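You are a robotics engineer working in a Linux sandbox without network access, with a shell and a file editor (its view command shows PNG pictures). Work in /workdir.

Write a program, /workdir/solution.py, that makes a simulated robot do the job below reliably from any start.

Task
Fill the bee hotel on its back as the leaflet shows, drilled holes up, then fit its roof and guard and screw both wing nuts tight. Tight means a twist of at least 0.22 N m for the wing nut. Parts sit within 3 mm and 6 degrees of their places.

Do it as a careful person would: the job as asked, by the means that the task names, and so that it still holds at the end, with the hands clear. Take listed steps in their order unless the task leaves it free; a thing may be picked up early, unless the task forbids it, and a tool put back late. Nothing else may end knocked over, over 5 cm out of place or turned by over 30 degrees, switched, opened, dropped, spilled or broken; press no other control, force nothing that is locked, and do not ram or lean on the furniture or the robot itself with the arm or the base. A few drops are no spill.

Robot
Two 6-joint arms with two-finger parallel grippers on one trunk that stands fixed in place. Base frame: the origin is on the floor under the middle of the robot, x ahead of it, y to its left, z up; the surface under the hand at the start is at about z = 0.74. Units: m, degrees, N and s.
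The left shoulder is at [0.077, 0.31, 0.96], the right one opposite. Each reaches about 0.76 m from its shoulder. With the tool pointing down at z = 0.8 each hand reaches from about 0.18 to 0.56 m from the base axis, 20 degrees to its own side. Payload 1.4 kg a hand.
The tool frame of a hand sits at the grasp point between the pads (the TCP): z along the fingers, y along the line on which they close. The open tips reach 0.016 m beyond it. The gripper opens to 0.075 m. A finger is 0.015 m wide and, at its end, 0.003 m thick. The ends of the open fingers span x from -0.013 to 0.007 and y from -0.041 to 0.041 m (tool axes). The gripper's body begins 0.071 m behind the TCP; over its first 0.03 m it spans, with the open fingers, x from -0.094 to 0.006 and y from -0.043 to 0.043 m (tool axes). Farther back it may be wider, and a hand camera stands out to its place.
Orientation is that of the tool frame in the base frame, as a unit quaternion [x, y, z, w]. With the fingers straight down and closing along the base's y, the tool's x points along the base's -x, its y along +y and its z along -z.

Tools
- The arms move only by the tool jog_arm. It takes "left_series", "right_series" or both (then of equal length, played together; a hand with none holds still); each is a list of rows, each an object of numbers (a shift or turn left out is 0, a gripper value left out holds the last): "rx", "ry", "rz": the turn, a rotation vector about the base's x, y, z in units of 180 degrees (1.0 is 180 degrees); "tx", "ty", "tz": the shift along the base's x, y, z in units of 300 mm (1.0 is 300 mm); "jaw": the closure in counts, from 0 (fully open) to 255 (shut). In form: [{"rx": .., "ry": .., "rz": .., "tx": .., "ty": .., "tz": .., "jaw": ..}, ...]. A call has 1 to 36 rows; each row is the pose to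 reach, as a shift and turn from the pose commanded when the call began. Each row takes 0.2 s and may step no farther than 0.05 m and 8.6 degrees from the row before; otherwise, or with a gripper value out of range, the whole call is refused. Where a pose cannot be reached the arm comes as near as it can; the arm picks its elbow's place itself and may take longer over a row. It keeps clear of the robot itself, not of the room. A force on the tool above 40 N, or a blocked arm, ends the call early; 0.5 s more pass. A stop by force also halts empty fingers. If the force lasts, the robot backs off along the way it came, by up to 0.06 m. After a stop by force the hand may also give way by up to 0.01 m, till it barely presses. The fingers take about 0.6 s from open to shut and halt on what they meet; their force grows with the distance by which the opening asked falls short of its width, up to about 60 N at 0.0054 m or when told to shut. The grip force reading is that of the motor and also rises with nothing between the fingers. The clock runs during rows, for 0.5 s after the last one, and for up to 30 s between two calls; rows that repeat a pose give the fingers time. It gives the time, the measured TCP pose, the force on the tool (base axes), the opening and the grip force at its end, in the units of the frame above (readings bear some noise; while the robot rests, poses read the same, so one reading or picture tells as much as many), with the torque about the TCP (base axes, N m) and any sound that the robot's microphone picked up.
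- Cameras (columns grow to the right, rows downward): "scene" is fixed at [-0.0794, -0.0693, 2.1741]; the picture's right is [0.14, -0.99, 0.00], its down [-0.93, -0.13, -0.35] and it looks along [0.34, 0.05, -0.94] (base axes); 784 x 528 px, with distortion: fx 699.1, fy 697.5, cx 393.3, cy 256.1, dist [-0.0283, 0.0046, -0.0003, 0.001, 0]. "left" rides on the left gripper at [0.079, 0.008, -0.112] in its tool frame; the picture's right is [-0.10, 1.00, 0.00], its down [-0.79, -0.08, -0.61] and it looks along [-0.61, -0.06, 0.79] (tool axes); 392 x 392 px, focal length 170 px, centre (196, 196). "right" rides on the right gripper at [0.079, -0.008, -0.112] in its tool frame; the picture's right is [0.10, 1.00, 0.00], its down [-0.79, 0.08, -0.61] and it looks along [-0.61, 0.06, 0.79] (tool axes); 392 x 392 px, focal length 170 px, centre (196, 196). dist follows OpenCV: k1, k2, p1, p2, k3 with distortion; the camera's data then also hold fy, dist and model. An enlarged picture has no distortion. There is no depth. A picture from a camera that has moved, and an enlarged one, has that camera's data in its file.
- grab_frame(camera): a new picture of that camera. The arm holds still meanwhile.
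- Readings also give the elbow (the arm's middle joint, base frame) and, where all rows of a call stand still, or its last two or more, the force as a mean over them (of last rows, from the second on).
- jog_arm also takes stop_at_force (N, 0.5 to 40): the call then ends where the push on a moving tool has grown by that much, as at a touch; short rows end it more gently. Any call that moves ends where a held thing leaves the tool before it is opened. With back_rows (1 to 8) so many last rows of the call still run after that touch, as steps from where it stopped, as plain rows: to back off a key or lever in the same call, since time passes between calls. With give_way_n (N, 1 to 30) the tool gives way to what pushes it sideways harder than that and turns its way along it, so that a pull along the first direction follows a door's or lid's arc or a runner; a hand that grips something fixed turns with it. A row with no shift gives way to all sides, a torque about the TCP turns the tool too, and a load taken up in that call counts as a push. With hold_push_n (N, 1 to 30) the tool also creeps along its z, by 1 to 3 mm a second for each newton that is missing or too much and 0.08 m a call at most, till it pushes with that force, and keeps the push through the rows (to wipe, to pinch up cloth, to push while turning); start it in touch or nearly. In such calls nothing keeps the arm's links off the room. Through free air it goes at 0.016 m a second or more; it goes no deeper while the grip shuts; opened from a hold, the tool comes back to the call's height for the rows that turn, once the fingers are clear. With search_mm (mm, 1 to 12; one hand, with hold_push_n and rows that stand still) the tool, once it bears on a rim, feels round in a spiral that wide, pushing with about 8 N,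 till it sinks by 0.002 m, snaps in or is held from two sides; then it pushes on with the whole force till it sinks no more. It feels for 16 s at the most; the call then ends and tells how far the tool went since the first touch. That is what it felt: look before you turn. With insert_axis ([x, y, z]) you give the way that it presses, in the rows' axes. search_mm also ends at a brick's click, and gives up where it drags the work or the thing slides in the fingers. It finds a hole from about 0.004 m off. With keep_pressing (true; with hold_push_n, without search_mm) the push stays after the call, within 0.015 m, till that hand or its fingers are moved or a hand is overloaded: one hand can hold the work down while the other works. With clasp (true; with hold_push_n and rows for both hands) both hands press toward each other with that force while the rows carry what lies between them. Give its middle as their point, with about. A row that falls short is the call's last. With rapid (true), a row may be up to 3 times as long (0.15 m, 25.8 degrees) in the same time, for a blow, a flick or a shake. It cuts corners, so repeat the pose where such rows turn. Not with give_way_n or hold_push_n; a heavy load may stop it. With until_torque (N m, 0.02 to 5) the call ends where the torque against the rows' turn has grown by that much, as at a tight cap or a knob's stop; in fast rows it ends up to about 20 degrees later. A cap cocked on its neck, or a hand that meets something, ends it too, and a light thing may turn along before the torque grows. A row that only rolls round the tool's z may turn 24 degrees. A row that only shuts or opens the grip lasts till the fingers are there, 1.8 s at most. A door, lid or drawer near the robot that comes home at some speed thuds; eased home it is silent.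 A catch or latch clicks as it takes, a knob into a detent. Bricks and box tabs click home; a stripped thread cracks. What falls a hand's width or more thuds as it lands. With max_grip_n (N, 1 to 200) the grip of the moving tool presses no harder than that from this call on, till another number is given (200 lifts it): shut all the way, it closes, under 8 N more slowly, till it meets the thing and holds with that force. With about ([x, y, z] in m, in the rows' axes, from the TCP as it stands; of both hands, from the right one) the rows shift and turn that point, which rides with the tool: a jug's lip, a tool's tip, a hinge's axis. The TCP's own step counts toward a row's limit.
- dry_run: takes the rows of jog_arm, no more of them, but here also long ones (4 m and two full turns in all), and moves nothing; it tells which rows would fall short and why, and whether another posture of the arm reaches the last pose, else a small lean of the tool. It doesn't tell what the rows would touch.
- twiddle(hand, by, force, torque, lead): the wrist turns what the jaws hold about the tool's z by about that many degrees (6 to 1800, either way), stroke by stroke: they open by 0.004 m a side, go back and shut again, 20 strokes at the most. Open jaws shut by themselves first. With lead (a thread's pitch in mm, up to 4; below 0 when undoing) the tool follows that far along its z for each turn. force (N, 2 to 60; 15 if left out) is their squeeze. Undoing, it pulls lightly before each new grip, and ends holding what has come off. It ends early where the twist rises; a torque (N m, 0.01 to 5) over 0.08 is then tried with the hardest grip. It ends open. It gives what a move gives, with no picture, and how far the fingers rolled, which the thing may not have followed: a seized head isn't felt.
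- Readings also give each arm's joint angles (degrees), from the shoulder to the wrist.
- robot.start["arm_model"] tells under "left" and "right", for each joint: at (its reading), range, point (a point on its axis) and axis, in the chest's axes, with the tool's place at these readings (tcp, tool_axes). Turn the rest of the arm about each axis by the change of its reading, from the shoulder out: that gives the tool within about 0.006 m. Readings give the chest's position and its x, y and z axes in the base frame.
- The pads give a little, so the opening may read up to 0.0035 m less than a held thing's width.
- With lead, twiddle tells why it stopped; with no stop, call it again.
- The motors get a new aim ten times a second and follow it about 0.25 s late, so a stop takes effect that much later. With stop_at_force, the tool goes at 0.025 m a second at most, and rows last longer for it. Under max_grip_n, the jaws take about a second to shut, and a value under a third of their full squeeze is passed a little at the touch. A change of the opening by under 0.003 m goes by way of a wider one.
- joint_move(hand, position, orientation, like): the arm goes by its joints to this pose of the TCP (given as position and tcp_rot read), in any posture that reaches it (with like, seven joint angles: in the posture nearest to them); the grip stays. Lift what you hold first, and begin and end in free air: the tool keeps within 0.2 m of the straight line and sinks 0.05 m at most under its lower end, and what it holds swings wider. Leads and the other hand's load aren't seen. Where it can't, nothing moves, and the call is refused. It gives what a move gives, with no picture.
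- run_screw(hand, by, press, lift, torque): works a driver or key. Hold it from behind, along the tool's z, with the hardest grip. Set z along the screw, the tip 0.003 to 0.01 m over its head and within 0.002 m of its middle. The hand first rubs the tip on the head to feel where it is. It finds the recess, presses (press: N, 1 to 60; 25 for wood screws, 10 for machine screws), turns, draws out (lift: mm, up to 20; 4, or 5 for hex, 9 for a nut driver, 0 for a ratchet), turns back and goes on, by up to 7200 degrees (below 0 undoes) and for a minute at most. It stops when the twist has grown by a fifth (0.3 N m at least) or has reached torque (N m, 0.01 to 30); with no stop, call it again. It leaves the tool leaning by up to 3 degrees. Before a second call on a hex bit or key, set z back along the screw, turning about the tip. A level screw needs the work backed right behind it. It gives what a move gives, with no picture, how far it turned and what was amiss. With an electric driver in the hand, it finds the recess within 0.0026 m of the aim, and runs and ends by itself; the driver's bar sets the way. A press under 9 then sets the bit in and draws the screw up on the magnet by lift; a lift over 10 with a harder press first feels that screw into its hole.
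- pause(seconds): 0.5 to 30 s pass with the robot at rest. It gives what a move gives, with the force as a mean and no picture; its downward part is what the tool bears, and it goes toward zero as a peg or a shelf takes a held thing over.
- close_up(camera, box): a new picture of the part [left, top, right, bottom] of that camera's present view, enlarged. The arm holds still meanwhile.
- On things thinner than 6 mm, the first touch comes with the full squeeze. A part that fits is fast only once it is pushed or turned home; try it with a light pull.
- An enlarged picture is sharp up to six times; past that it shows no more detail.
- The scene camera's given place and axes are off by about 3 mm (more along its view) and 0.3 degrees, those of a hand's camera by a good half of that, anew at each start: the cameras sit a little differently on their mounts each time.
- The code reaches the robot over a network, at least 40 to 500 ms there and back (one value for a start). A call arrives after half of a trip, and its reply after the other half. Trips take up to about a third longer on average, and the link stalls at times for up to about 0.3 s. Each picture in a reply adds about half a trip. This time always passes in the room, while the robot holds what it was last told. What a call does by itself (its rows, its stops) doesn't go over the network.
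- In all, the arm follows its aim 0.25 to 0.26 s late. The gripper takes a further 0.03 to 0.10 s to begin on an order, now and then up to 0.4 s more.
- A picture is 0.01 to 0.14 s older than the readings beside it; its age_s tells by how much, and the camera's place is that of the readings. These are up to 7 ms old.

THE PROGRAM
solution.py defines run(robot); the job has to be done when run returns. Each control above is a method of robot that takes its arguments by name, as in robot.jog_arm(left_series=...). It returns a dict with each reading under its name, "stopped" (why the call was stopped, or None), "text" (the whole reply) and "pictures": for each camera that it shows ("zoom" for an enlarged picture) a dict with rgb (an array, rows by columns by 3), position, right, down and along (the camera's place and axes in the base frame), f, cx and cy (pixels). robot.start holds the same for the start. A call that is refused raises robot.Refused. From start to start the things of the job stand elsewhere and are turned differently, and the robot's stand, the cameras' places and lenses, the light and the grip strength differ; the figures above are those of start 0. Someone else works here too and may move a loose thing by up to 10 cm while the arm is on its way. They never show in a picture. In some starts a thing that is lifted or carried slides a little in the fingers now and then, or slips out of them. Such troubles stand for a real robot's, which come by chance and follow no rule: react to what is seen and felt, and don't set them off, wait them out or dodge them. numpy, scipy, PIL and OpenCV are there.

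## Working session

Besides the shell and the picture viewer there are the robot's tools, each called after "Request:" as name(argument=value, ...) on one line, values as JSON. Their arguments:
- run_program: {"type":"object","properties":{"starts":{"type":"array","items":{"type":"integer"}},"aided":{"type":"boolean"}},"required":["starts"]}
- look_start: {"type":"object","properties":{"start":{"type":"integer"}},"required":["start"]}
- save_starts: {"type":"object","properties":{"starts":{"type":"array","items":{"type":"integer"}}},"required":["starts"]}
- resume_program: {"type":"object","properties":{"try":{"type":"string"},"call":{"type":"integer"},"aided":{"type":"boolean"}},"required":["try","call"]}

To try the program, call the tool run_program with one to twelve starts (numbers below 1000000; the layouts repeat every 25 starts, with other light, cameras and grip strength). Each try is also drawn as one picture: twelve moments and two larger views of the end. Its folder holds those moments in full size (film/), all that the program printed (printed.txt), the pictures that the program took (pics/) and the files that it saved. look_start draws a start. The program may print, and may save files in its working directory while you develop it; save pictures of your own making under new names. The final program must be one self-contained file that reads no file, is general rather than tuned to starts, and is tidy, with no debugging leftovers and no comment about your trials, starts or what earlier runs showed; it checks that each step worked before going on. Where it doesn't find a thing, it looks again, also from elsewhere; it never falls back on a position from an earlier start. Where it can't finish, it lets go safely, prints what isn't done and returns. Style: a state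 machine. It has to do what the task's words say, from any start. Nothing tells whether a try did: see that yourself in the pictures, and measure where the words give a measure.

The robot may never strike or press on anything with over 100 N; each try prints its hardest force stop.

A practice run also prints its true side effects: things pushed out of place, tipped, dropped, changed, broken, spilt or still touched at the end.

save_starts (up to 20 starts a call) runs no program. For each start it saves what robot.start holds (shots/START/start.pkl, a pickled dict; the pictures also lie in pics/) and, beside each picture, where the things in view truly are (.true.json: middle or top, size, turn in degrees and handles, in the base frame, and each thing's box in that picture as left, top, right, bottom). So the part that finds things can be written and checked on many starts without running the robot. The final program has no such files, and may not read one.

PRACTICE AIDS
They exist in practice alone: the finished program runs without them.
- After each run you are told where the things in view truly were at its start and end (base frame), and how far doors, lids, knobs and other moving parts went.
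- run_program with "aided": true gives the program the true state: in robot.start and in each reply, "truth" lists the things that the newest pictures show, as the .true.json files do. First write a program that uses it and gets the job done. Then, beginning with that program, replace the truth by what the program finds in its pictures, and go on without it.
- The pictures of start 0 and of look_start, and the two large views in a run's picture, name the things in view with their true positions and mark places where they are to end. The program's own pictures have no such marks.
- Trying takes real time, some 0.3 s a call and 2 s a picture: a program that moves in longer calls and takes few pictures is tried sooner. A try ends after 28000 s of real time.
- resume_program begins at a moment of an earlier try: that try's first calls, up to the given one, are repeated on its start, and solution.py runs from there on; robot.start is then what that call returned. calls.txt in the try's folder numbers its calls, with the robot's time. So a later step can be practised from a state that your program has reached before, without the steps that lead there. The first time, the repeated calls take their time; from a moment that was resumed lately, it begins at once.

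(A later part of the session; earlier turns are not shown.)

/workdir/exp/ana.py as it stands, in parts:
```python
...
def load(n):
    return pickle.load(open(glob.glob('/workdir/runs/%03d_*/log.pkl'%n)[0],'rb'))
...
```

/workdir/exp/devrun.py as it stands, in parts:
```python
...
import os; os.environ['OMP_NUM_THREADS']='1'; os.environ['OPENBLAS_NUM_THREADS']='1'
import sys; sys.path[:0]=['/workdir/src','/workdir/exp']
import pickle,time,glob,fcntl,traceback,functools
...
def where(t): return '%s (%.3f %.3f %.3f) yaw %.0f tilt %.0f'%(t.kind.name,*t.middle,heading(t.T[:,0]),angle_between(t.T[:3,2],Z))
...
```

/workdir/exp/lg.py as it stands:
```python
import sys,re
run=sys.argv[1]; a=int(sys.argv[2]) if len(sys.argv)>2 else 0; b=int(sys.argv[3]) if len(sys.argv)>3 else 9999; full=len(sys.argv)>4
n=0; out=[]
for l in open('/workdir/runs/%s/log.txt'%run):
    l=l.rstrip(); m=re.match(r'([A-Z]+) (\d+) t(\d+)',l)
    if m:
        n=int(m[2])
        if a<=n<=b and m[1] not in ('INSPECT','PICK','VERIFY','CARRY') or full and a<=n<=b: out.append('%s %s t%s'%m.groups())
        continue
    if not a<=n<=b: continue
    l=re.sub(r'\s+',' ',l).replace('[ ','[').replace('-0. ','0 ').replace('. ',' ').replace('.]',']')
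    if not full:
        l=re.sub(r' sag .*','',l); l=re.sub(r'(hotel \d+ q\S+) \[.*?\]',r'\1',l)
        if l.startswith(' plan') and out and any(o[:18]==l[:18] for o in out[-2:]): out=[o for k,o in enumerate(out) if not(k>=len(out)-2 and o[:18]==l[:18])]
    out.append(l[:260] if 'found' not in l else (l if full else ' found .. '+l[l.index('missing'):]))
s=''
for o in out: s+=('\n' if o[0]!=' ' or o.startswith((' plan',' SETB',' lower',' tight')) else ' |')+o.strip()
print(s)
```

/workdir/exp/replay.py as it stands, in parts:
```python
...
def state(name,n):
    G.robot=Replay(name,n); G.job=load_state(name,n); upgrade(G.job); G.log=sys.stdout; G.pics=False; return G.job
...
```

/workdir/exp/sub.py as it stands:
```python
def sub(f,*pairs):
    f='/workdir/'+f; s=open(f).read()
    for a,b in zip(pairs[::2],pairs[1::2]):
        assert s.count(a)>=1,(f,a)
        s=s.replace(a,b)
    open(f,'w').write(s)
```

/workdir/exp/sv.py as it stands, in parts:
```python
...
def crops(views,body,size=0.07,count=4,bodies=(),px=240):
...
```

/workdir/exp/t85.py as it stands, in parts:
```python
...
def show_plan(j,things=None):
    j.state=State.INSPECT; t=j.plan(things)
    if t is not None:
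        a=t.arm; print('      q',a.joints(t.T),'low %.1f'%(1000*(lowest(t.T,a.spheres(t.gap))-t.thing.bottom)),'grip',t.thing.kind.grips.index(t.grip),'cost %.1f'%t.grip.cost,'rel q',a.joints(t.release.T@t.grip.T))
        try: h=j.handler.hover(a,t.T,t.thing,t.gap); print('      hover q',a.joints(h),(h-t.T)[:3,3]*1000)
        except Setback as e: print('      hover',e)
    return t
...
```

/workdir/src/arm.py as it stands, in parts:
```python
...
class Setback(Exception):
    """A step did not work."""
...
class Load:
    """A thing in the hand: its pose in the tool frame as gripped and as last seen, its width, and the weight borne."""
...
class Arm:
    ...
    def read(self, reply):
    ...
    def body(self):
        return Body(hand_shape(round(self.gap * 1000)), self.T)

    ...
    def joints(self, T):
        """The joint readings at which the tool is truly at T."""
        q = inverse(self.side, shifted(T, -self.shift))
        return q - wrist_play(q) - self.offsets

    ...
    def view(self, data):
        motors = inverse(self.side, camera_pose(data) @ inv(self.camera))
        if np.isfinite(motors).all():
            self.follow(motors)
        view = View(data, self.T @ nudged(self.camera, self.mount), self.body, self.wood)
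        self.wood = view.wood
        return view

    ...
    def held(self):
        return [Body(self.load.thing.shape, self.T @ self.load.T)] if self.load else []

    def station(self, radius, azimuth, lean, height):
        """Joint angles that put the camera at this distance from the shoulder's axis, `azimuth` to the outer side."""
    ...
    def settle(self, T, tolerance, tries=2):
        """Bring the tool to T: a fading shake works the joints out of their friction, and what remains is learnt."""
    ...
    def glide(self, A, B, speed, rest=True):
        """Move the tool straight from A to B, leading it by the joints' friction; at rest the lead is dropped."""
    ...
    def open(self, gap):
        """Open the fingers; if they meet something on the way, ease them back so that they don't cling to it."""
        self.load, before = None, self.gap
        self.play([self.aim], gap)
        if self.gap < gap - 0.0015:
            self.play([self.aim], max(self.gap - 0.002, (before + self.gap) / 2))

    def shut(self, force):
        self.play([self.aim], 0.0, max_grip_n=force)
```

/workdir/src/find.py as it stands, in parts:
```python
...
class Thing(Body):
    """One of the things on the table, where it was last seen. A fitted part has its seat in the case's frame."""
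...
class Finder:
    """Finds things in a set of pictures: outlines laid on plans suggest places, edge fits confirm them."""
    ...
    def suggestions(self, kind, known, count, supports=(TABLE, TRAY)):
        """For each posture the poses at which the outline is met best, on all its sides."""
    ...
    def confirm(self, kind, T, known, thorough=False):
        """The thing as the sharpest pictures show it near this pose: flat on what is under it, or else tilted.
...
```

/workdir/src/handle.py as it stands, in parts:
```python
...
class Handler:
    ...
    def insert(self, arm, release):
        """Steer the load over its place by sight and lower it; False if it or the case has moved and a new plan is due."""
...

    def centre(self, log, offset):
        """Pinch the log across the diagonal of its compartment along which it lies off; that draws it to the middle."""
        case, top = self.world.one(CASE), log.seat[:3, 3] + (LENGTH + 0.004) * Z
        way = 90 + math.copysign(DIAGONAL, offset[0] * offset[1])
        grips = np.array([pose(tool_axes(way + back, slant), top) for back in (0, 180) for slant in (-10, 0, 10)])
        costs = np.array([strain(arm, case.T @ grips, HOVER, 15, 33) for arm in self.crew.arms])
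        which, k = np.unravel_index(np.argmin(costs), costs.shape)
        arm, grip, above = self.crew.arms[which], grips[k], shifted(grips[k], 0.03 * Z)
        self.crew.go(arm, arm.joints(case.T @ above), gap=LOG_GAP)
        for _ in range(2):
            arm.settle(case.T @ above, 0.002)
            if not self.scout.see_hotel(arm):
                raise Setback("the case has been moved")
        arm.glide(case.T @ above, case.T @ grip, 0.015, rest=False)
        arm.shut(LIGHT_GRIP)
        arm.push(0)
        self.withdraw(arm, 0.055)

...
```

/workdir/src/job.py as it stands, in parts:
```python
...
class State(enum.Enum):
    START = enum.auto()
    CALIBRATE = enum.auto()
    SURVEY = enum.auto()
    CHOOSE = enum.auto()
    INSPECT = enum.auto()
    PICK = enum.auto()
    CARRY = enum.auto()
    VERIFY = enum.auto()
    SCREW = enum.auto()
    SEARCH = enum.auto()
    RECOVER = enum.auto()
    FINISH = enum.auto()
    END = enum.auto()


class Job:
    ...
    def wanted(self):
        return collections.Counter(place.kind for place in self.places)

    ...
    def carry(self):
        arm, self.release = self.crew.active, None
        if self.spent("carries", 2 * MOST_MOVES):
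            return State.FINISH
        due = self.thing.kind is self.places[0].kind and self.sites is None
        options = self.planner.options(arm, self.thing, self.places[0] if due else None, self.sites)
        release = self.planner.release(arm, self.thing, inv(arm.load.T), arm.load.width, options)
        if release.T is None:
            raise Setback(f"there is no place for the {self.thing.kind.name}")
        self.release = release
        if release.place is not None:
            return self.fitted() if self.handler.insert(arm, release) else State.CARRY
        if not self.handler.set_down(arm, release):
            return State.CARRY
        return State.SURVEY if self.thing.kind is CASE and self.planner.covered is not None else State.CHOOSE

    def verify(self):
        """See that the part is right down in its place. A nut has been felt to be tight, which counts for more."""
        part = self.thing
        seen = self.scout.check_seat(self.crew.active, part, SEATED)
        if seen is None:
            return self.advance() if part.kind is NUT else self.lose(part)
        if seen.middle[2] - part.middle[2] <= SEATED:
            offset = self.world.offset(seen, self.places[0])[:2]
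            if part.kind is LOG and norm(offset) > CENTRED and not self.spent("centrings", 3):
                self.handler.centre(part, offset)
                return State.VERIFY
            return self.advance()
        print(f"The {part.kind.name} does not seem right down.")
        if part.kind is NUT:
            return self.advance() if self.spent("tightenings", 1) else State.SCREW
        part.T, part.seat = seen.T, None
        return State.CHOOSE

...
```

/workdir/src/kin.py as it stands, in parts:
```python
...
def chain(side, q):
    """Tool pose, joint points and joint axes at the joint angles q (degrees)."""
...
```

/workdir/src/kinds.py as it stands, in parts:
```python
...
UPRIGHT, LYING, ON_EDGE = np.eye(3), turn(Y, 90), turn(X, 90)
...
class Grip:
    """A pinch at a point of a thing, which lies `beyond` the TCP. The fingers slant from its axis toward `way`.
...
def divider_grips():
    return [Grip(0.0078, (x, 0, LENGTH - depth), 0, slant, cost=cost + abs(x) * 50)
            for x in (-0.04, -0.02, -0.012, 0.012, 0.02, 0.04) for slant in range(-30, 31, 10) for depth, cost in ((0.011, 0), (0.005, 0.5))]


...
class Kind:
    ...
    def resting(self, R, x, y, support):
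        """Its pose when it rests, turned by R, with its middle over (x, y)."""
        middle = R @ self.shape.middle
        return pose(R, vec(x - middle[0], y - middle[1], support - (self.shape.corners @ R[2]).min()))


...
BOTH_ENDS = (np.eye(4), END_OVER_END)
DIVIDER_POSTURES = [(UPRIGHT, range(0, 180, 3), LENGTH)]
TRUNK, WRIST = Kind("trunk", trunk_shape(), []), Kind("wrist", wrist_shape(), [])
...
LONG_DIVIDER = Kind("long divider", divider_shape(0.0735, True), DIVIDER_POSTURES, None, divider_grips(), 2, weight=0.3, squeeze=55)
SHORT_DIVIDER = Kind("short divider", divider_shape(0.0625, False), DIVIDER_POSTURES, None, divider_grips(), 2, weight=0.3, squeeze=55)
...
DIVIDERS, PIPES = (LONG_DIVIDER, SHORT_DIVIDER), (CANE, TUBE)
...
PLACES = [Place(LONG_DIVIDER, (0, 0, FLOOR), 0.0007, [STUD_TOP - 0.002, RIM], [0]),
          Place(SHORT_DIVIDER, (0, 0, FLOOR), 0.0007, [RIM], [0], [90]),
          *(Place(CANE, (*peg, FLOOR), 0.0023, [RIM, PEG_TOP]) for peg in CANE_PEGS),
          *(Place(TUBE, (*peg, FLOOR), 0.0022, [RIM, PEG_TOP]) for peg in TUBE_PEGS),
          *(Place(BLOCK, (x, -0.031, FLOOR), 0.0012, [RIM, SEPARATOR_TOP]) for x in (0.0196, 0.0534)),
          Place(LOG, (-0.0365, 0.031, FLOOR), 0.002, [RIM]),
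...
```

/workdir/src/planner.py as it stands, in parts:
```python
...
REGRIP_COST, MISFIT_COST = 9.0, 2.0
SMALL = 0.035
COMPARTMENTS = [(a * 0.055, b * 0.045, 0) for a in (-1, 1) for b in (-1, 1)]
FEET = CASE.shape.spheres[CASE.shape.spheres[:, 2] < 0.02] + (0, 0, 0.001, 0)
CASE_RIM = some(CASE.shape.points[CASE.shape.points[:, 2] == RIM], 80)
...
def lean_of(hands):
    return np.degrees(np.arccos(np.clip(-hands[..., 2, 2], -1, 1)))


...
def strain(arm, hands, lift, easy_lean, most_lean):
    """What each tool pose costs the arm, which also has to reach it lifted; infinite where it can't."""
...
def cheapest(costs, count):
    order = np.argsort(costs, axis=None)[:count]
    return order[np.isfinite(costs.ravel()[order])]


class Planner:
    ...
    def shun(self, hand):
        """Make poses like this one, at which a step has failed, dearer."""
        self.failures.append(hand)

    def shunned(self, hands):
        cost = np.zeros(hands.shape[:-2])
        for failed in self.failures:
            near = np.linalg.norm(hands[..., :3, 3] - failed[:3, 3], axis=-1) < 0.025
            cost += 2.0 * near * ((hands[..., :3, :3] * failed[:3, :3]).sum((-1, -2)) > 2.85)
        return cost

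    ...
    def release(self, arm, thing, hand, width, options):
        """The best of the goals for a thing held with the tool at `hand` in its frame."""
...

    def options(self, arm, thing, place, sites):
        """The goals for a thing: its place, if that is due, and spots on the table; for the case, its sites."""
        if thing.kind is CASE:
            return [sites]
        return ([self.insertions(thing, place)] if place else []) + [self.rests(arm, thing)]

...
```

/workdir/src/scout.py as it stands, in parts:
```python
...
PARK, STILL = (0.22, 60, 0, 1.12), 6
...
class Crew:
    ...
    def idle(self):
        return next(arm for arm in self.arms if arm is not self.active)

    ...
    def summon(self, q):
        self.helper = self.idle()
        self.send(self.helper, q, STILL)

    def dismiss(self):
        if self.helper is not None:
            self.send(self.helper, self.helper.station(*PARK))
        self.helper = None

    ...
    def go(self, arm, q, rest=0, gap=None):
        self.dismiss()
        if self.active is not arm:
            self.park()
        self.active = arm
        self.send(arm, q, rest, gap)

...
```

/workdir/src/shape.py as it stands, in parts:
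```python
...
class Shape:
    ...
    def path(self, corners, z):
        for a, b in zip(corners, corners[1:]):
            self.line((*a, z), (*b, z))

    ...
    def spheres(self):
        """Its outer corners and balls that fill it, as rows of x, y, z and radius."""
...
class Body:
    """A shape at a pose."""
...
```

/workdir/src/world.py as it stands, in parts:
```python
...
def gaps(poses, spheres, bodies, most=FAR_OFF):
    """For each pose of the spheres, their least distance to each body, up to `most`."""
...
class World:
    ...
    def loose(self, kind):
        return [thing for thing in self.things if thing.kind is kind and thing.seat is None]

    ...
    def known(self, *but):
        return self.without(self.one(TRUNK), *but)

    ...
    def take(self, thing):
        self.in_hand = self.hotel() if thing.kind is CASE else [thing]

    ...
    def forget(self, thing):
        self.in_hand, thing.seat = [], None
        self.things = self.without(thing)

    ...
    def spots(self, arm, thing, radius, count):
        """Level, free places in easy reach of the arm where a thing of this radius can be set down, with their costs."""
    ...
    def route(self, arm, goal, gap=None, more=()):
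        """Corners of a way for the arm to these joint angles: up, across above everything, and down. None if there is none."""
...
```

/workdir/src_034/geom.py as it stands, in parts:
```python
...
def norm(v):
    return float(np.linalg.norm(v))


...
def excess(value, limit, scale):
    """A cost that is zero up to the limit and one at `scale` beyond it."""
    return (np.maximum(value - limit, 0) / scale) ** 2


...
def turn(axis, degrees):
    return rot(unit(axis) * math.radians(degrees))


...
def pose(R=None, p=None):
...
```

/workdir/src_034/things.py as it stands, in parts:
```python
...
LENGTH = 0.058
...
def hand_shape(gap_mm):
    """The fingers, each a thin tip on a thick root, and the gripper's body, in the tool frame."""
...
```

```bash
cd /workdir; python exp/lg.py 032_start108 170 330 | cut -c1-230 | head -50; python exp/lg.py 032_start101 170 215 | cut -c1-230 | head -30;  python exp/lg.py 034_start125 590 760 | cut -c1-230 | head -30
```

```text
CHOOSE 178 t346 |again 182 q0.96 2 [0.6 0 0.6 0 -0.1 -0.1]
plan l long divider (0.656 0.393 0.778) yaw 90 tilt 0 r0.60 lean 21 skew 21 gap 30 -> place lean 0 cost 9.9 0.0s |glance 185 q0.83 [-0.2 -0.5 0.6 0 0.1 -0.1] |! 188 stopped in row 6 (left hand): the held thing left the tool; the c
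SETBACK 189 Slip the long divider left the fingers
RECOVER 189 t372
SEARCH 191 t374 |found .. missing {'long divider': 1} 2s |found .. missing {'long divider': 1} 1s |found .. missing {'long divider': 1} 1s |found .. missing {'long divider': 1} 1s
SURVEY 217 t433 |again 306 q0.91 66 [-0.4 2.3 0.6 0 0.2 0 ] |found .. missing {'long divider': 1} 39s |found .. missing {'long divider': 1} 1s |found .. missing {'long divider': 1} 1s |found .. missing {'long divider': 1} 1s
CHOOSE 326 t609
plan NONE
SURVEY 326 t609 |again 415 q0.92 66 [0.9 0.4 -0.1 0 0 0 ] |found .. missing {'long divider': 1} 43s |found .. missing {'long divider': 1} 2s |found .. missing {'long divider': 1} 1s |found .. missing {'long divider': 1} 1s
 |hotel 172 q0.87 |part 173 q0.91 [0.6 0.2 6.1 0 0.2 -0.2] |hotel 175 q0.85 |part 176 q0.97 [-0.1 0 0.2 0 0.3 -0.2]
CHOOSE 176 t350 |again 180 q0.91 2 [0.9 1.1 0.3 0.1 0.2 0.2]
plan l short divider (0.500 0.393 0.777) yaw 90 tilt 0 r0.45 lean 0 skew 0 gap 30 -> place lean 0 cost 1.2 0.0s |glance 183 q0.88 [0.1 -0.4 -0.8 0.1 0.2 -0.3] |grasp 186 [1.6 1.2 3.5 0 -0.3 0.3] gap 7.0 of 7.8 |! 187 stopped in ro
SETBACK 188 Slip the short divider left the fingers
RECOVER 188 t379
SEARCH 190 t381 |found .. missing {} 1s
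CHOOSE 198 t397 |again 202 q0.92 2 [-0.5 0.3 0.3 0.1 0.1 0.2]
plan l short divider (0.500 0.390 0.778) yaw 90 tilt 0 r0.45 lean 0 skew 0 gap 30 -> place lean 0 cost 1.2 0.0s |glance 205 q0.87 [0.3 0.6 -0.7 0.2 0.3 -0.2] |grasp 208 [-0.5 -0.1 0.4 -0.2 0 0.1] gap 7.5 of 7.8 |side q0.77 [1.1 1.
lower 230 goal 0 ok (-0.7 -0.4 52) (0.1 -0.2 32) (-0.1 -0.7 9) (-0.0 0.4 1)
 |! 596 heard: thud |! 596 stopped in row 10 (left hand): the held thing left the tool; the commanded pose is now the measured one
SETBACK 597 Slip the drilled block left the fingers
RECOVER 597 t1070
SEARCH 599 t1072 |jump 600 left [-1.3 -0.1 -1.5 0 0.3 0 ] |found .. missing {'drilled block': 1} 2s |found .. missing {'drilled block': 1} 0s |found .. missing {} 0s
CHOOSE 614 t1100 |again 618 q0.88 2 [-0.4 -0.7 0 0.1 0.2 -0.5]
plan l drilled block (0.479 0.536 0.766) yaw 18 tilt 91 r0.48 lean 41 skew 0 gap 51 -> spot (0.36 0.48) yaw -60 tilt 0 lean 50 cost 12.7 0.3s |glance 621 q0.79 [0.8 -0.8 1.9 0.1 0.2 -0.1] |grasp 624 [-1.3 -0.2 -1.3 -0.1 0.2 0.1] g
CHOOSE 631 t1137 |again 635 q0.85 2 [1.4 1.2 -0.4 0.2 0.1 0.3]
plan l drilled block (0.467 0.301 0.777) yaw 75 tilt 180 r0.41 lean 60 skew 0 gap 51 -> spot (0.34 0.51) yaw 168 tilt 90 lean 30 cost 26.9 0.2s |glance 638 q0.90 [-0.4 -0.7 -0.5 0.4 -0.1 -0.9] |grasp 641 [-0.4 -1.5 -1.9 -0.2 0.4 0
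CHOOSE 648 t1170 |again 652 q0.86 2 [-1.1 0.3 0.1 0.3 0.1 -0.7]
plan l drilled block (0.333 0.480 0.765) yaw 78 tilt 90 r0.33 lean 45 skew 0 gap 51 -> spot (0.38 0.43) yaw 15 tilt 0 lean 45 cost 12.5 0.3s |glance 655 q0.79 [-0.5 -0.2 -0.4 0.8 0.8 0.2] |grasp 658 [-1.6 -0.4 -0.1 -0.2 0 -0.1] ga
CHOOSE 665 t1208 |again 669 q0.82 2 [-2.2 2.8 1.6 1.1 1.5 -0.2]
plan l drilled block (0.366 0.531 0.771) yaw -150 tilt 2 r0.38 lean 2 skew 0 gap 51 -> place lean 0 cost 3.3 0.1s |glance 672 q0.80 [2.1 -1 -0.9 0.1 -0.6 -0.6] |grasp 675 [-0.7 0.3 0.6 0.3 0.1 0.1] gap 28.2 of 28.8 |jump 678 right
lower 692 goal 16 ok (1.1 -1.2 53) (0.2 0.5 31) (0.8 -0.4 16) (0.4 -0.2 13) |hotel 697 q0.88 |part 698 q0.97 [0.2 -0.4 0 -0.3 0.3 -0.4]
CHOOSE 698 t1266 |again 702 q0.85 2 [-1.4 2 0.1 -0.2 0 0 ]
plan l birch log (0.724 0.256 0.769) yaw -0 tilt 0 r0.67 lean 50 skew 0 gap 72 -> spot (0.36 0.48) yaw 30 tilt 0 lean 50 cost 13.1 0.2s |glance 705 q0.82 [-1.3 0.1 2.3 0.7 -0.8 -0.1] |grasp 708 [0.3 0.2 1.5 -0.3 -0.1 0 ] gap 49.2 
CHOOSE 715 t1300 |again 719 q0.84 2 [1.3 3.4 0 -0.1 0 0.1]
plan l birch log (0.456 0.326 0.777) yaw 0 tilt 0 r0.40 lean 20 skew 0 gap 72 -> place lean 20 cost 4.6 0.1s |glance 722 q0.81 [-1.2 -1.9 -0.3 0.5 -0.6 0 ] |grasp 725 [-0.3 -0.2 -1.5 -0.1 0.1 0.1] gap 49.2 of 50.0 |side q0.91 [-1 
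lower 738 goal 19 ok (-0.0 0.6 54) (0.9 -0.6 46) (-0.0 -0.2 29) (0.2 -0.4 20) |hotel 743 q0.86 |part 744 q0.87 [-2 1.9 0.8 -0.1 0.1 0 ]
CHOOSE 744 t1347 |again 749 q0.88 2 [-0.6 -2.1 0 -0.4 0.1 -0.2]
plan r roof (0.565 -0.288 0.790) yaw -85 tilt 0 r0.51 lean 10 skew 0 gap 31 -> place lean 10 cost 4.7 0.0s |glance 752 q0.86 [-1.1 -0.4 0.2 0.1 -0.2 0 ] |grasp 756 [0.4 0.3 1.3 0 -0.1 -0.1] gap 9.3 of 9.2 |side q0.89 [1.1 -0.4 0.7
lower 773 goal -0 ok (1.6 -0.0 56) (0.2 -0.8 46) (-0.2 -1.1 41) (0.4 -1.1 18) (0.2 -1.2 -2)
```

```bash
cd /workdir; python - <<'E'
import sys; sys.path.insert(0,'/workdir/exp')
from sub import sub
sub('src/kinds.py','DIVIDER_POSTURES = [(UPRIGHT, range(0, 180, 3), LENGTH)]','DIVIDER_POSTURES = [(UPRIGHT, range(0, 180, 3), LENGTH), (ON_EDGE, range(0, 360, 4), 0.008)]',
'''    return [Grip(0.0078, (x, 0, LENGTH - depth), 0, slant, cost=cost + abs(x) * 50)
            for x in (-0.04, -0.02, -0.012, 0.012, 0.02, 0.04) for slant in range(-30, 31, 10) for depth, cost in ((0.011, 0), (0.005, 0.5))]
''','''    """Pinches at the top edge, and from edge to edge for a divider that has fallen flat."""
    grips = [Grip(0.0078, (x, 0, LENGTH - depth), 0, slant, cost=cost + abs(x) * 50)
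             for x in (-0.04, -0.02, -0.012, 0.012, 0.02, 0.04) for slant in range(-30, 31, 10)
             for depth, cost in ((0.011, 0), (0.005, 0.5))]
    return grips + [Grip(LENGTH, (x, -LENGTH / 2, 0), way, slant, 0.013 + slant / 16000, 6 - abs(x) * 80, pose(ON_EDGE.T))
                    for x in (-0.05, -0.035, -0.02, 0.02, 0.035, 0.05) for way in (0, 180) for slant in range(0, 51, 10)]
''')
E
cd exp; cat > t87.py <<'E'
from t85 import *
name='032_start108'; j=state(name,217); views=[]; R=G.robot; G.log=None
for c in R.C[217:306]:
    if c[0]=='close_up':
        a=next(a for a in j.crew.arms if a.side==c[1]['camera']); views.append(a.view(c[2]['pictures']['zoom']))
    elif 'left_position' in c[2]:
        for a in j.crew.arms:
            if a.side+'_series' in c[1]: a.read(c[2])
G.log=sys.stdout; print(len(views)); f=Finder(views); t=time.time()
j.scout.add(f,j.wanted()); print(time.time()-t)
for s,T in f.suggestions(LONG_DIVIDER,j.world.known(*j.world.loose(LONG_DIVIDER)),4):
    d=f.confirm(LONG_DIVIDER,T,j.world.known(*j.world.loose(LONG_DIVIDER)),True); print('%.2f'%s,where(d),'q%.2f'%d.quality)
b=(j.world.loose(LONG_DIVIDER) or [Body(LONG_DIVIDER.shape,pose(p=vec(.656,.393,.73)))])[0]
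cv2.imwrite('/workdir/v/a.png',crops(views,b,0.25,4,j.world.loose(LONG_DIVIDER),250))
show_plan(j)
Pk(open('/workdir/v/fallen.pkl','wb')).dump(j)
E
python t87.py
```

```text
66
    found tray(0.521 0.341 t0 q0.55), leaflet(0.849 0.032 t0 q0.90), board(0.514 -0.206 t0 q0.56), divider(0.660 0.391 t93 q0.79) missing {} 8s
8.082553386688232
0.31 long divider (0.649 -0.591 0.769) yaw 92 tilt 0 q0.18
0.31 long divider (0.633 -0.590 0.769) yaw 0 tilt 0 q0.25
0.30 long divider (0.382 0.669 0.769) yaw -0 tilt 0 q0.24
0.29 long divider (0.666 0.587 0.769) yaw 89 tilt 0 q0.31
0.30 long divider (0.513 0.675 0.743) yaw 1 tilt 90 q0.38
0.30 long divider (0.660 0.391 0.764) yaw -90 tilt 93 q0.79
0.30 long divider (0.386 0.674 0.743) yaw 0 tilt 90 q0.35
0.29 long divider (0.371 0.672 0.744) yaw -0 tilt 90 q0.35
    plan l short divider (0.599 0.392 0.777) yaw 90 tilt 0 r0.55 lean 12 skew 7 gap 30 -> spot (0.38 0.55) yaw -15 tilt 0 lean 10 cost 21.9 1.3s
      q [ -0.4  68.7  41.1  64.4 100.2 -90.8] low 36.5 grip 46 cost 0.6 rel q [-29.   56.8  65.8  66.3  97.2 -44.2]
      hover q [ -0.4  65.7  39.4  69.1 100.2 -90.8] [-4.2 -0.  33.7]
```

View /workdir/v/a.png

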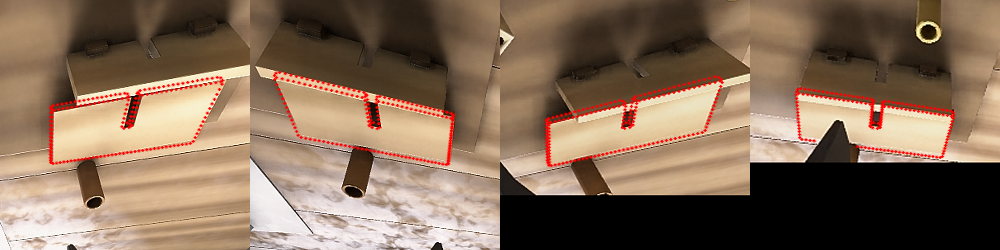

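```bash
cd /workdir; python - <<'E'
import sys; sys.path.insert(0,'/workdir/exp')
from sub import sub
sub('src/kinds.py','range(0, 360, 4), 0.008)]','range(0, 360, 4), 0.013)]')
sub('src/planner.py','''SMALL = 0.035
''','''SMALL = 0.035
MEETING, PASSING_GAP, BACKED_OFF = vec(0.37, 0, 0.96), 0.035, pose(p=-0.045 * Z)
''','''    def options(self, arm, thing, place, sites):''','''    def meeting(self, giver, taker):
        """How one arm passes its load to the other: the load's pose in the air, the new grip and that hand's pose on it."""
        def effort(arm, hands):
            return strain(arm, hands, 0.03, 50, 85) + excess(-MIRROR[arm.side] * hands[..., 1, 2], -0.5, 0.2)

        kind, hold = giver.load.thing.kind, inv(giver.load.T)
        grips = [(grip, same @ grip.T) for grip in kind.grips if grip.width < giver.load.width for same in kind.symmetries]
        hands = np.array([hand for _, hand in grips])
        poses = np.array([pose(turn(Z, yaw) @ turn(X, tilt) @ turn(Y, pitch), MEETING) for yaw in range(0, 360, 15)
                          for tilt in (-60, -45, -30, 30, 45, 60) for pitch in (-25, 0, 25)])
        room = gaps(hands, taker.spheres(PASSING_GAP), [Body(WRIST.shape, hold), Body(giver.body.shape, hold)], 0.04).min(1)
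        costs = effort(giver, poses @ hold)[:, None] + effort(taker, poses[:, None] @ hands) + excess(-room, -0.04, 0.01)
        costs += self.shunned(poses[:, None] @ hands) + [grip.cost for grip, _ in grips]
        for k in cheapest(costs, 40):
            T, (grip, hand) = poses[k // len(grips)], grips[k % len(grips)]
            start = taker.joints(T @ hand @ BACKED_OFF)
            if self.world.route(taker, start, PASSING_GAP, [Thing(WRIST, T @ hold), Thing(kind, T)]) is not None:
                self.shun(T @ hand)
                return T, grip, hand
        raise Setback(f"the {kind.name} can't be passed to the other hand")

    def options(self, arm, thing, place, sites):''')
sub('src/handle.py','''    def centre(self, log, offset):''','''    def hand_over(self, T, grip, hand):
        """Hold the load in the air at T, and have the other arm take it with the tool at `hand` in its frame."""
        crew, giver, taker = self.crew, self.crew.active, self.crew.idle()
        thing = giver.load.thing
        crew.go(giver, giver.joints(T @ inv(giver.load.T)), STILL)
        goal = giver.held()[0].T @ hand
        taker.open(PASSING_GAP)
        crew.summon(taker.joints(goal @ BACKED_OFF))
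        taker.settle(goal @ BACKED_OFF, 0.003)
        taker.glide(goal @ BACKED_OFF, goal, 0.03)
        taker.shut(thing.kind.squeeze)
        taken = abs(taker.gap - grip.width) < 0.003
        if taken:
            taker.take(Load(thing, inv(hand), grip.width))
            crew.active, crew.helper = taker, giver
        crew.helper.open(FULL_GAP)
        crew.helper.glide(crew.helper.T, crew.helper.T @ BACKED_OFF, 0.04, rest=False)
        crew.dismiss()
        if not taken:
            raise Setback(f"the other hand missed the {thing.kind.name}")

    def centre(self, log, offset):''')
sub('src/job.py','''    CARRY = enum.auto()
''','''    CARRY = enum.auto()
    HAND_OVER = enum.auto()
''','''        due = self.thing.kind is self.places[0].kind and self.sites is None
''','''        if self.thing.kind in DIVIDERS and arm.load.width == LENGTH:
            return State.HAND_OVER
        due = self.thing.kind is self.places[0].kind and self.sites is None
''','''    def verify(self):''','''    def hand_over(self):
        """A divider that was picked up flat is stood up by passing it to the other hand."""
        self.handler.hand_over(*self.planner.meeting(self.crew.active, self.crew.idle()))
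        return State.CARRY

    def verify(self):''')
E
cd exp; cat > t88.py <<'E'
from t85 import *
G.robot=type('R',(),{'n':0})(); G.log=sys.stdout; G.pics=False
j=G.job=Up(open('/workdir/v/fallen.pkl','rb')).load(); w=j.world
w.forget(w.loose(SHORT_DIVIDER)[0]); d=w.loose(LONG_DIVIDER)[0]; rng=np.random.default_rng(0)
for k in range(12):
    if k:
        sp=w.spots(j.crew.arms[k%2],d,0.075,8)
        d.T=LONG_DIVIDER.resting(turn(Z,rng.uniform(0,360))@ON_EDGE,*sp[rng.integers(len(sp))][0])
    t=show_plan(j)
    if t is None or t.thing is not d: continue
    g=t.arm; tk=next(a for a in j.crew.arms if a is not g); tk.q=tk.station(*PARK); g.load=Load(d,inv(t.grip.T),t.grip.width); g.gap=0.058; w.take(d); t0=time.time(); j.planner.failures=[]
    try:
        T,grip,hand=j.planner.meeting(g,tk); H=T@inv(g.load.T); K=T@hand
        P1=chain(g.side,g.joints(H))[1]; P2=chain(tk.side,tk.joints(K))[1]
        print('      meet %.1fs'%(time.time()-t0),'giver q',g.joints(H),'lean %.0f'%lean_of(H),'taker q',tk.joints(K),'lean %.0f'%lean_of(K),'x',hand[0,3]*1000,inv(g.load.T)[0,3]*1000,'wrists %.0f'%(1000*norm(P1[4]-P2[4])),'gap %.0f'%(1000*gaps(K[None],tk.spheres(.035),[Body(hand_shape(58),H)],0.1).min()))
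        g.load=None; tk.load=Load(d,inv(hand),grip.width); tk.q=tk.joints(K)
        r=j.planner.release(tk,d,hand,grip.width,j.planner.options(tk,d,PLACES[0],None)); print('      then','place' if r.place else 'spot','%.1f'%r.cost); tk.load=None
    except Setback as e: print(e)
    g.load=None; w.in_hand=[]
E
python t88.py
```

```text
    plan l long divider (0.660 0.391 0.764) yaw -90 tilt 93 r0.61 lean 65 skew 28 gap 19 -> place lean 0 cost 21.7 0.5s
      q [ -7.4  60.6 105.1 -49.   83.6 -93.9] low -8.7 grip 34 cost 0.6 rel q [ 36.7  51.6  70.3  59.7  90.2 -53.4]
      hover q [ -9.3  43.8 132.3 -59.3  81.8 -94.8] [-90.7  -0.3  42.6]Traceback (most recent call last):
  File "/workdir/exp/t88.py", line 13, in <module>
    T,grip,hand=j.planner.meeting(g,tk); H=T@inv(g.load.T); K=T@hand
                ~~~~~~~~~~~~~~~~~^^^^^^
  File "/workdir/src/planner.py", line 293, in meeting
    room = gaps(hands, taker.spheres(PASSING_GAP), [Body(WRIST.shape, hold), Body(giver.body.shape, hold)], 0.04).min(1)
           ~~~~^^^^^^^^^^^^^^^^^^^^^^^^^^^^^^^^^^^^^^^^^^^^^^^^^^^^^^^^^^^^^^^^^^^^^^^^^^^^^^^^^^^^^^^^^^^^^^^^^^
  File "/workdir/src/world.py", line 13, in gaps
    centres = carried(poses, spheres[:, :3]).reshape(-1, 3)
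              ~~~~~~~^^^^^^^^^^^^^^^^^^^^^^^
  File "/workdir/src/geom.py", line 82, in carried
    return np.asarray(points, float) @ np.swapaxes(poses[..., :3, :3], -1, -2) + poses[..., None, :3, 3]
                                                   ~~~~~^^^^^^^^^^^^^
IndexError: too many indices for array: array is 1-dimensional, but 2 were indexed
```

```bash
cd /workdir; ls; wc -l src/*.py; cat solution.py
```

```text
exp
final.py
pics
runs
shots
solution.py
src
src_028
src_031
src_032
src_034
start0
t1.py
v
   263 src/arm.py
    56 src/calib.py
    88 src/cam.py
   250 src/find.py
   115 src/fit.py
   140 src/geom.py
   262 src/handle.py
   249 src/job.py
    62 src/kin.py
   136 src/kinds.py
    89 src/plan.py
   321 src/planner.py
   381 src/scout.py
   139 src/shape.py
   201 src/things.py
   185 src/world.py
  2937 total
import sys; sys.path[:0]=['/workdir/exp']
from devrun import *
def run(robot): main(robot, stop=lambda j:clock()>3800)
## Context 8 (from 20:05): memory cut, specks fallback, exp/build.py -> final.py (copy to solution.py for validation), exp/sv.py = recorded surveys (dataset(name)), t34 = detection test
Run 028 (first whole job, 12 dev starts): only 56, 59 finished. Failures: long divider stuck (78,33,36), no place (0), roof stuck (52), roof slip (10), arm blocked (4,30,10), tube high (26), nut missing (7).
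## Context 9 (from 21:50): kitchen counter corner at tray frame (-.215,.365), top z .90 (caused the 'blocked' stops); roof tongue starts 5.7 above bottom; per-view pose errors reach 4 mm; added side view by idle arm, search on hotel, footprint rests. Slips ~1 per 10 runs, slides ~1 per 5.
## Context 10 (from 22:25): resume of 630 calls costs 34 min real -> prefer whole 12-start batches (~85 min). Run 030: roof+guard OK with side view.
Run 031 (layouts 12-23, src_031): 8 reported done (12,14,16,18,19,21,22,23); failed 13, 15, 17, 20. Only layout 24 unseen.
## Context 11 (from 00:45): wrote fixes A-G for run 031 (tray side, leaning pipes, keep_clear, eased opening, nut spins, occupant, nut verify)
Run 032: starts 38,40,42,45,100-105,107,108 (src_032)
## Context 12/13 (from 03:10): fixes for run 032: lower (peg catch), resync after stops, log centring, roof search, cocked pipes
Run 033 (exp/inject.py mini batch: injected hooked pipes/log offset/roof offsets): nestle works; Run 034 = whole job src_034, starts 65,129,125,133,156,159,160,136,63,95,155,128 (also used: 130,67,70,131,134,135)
```

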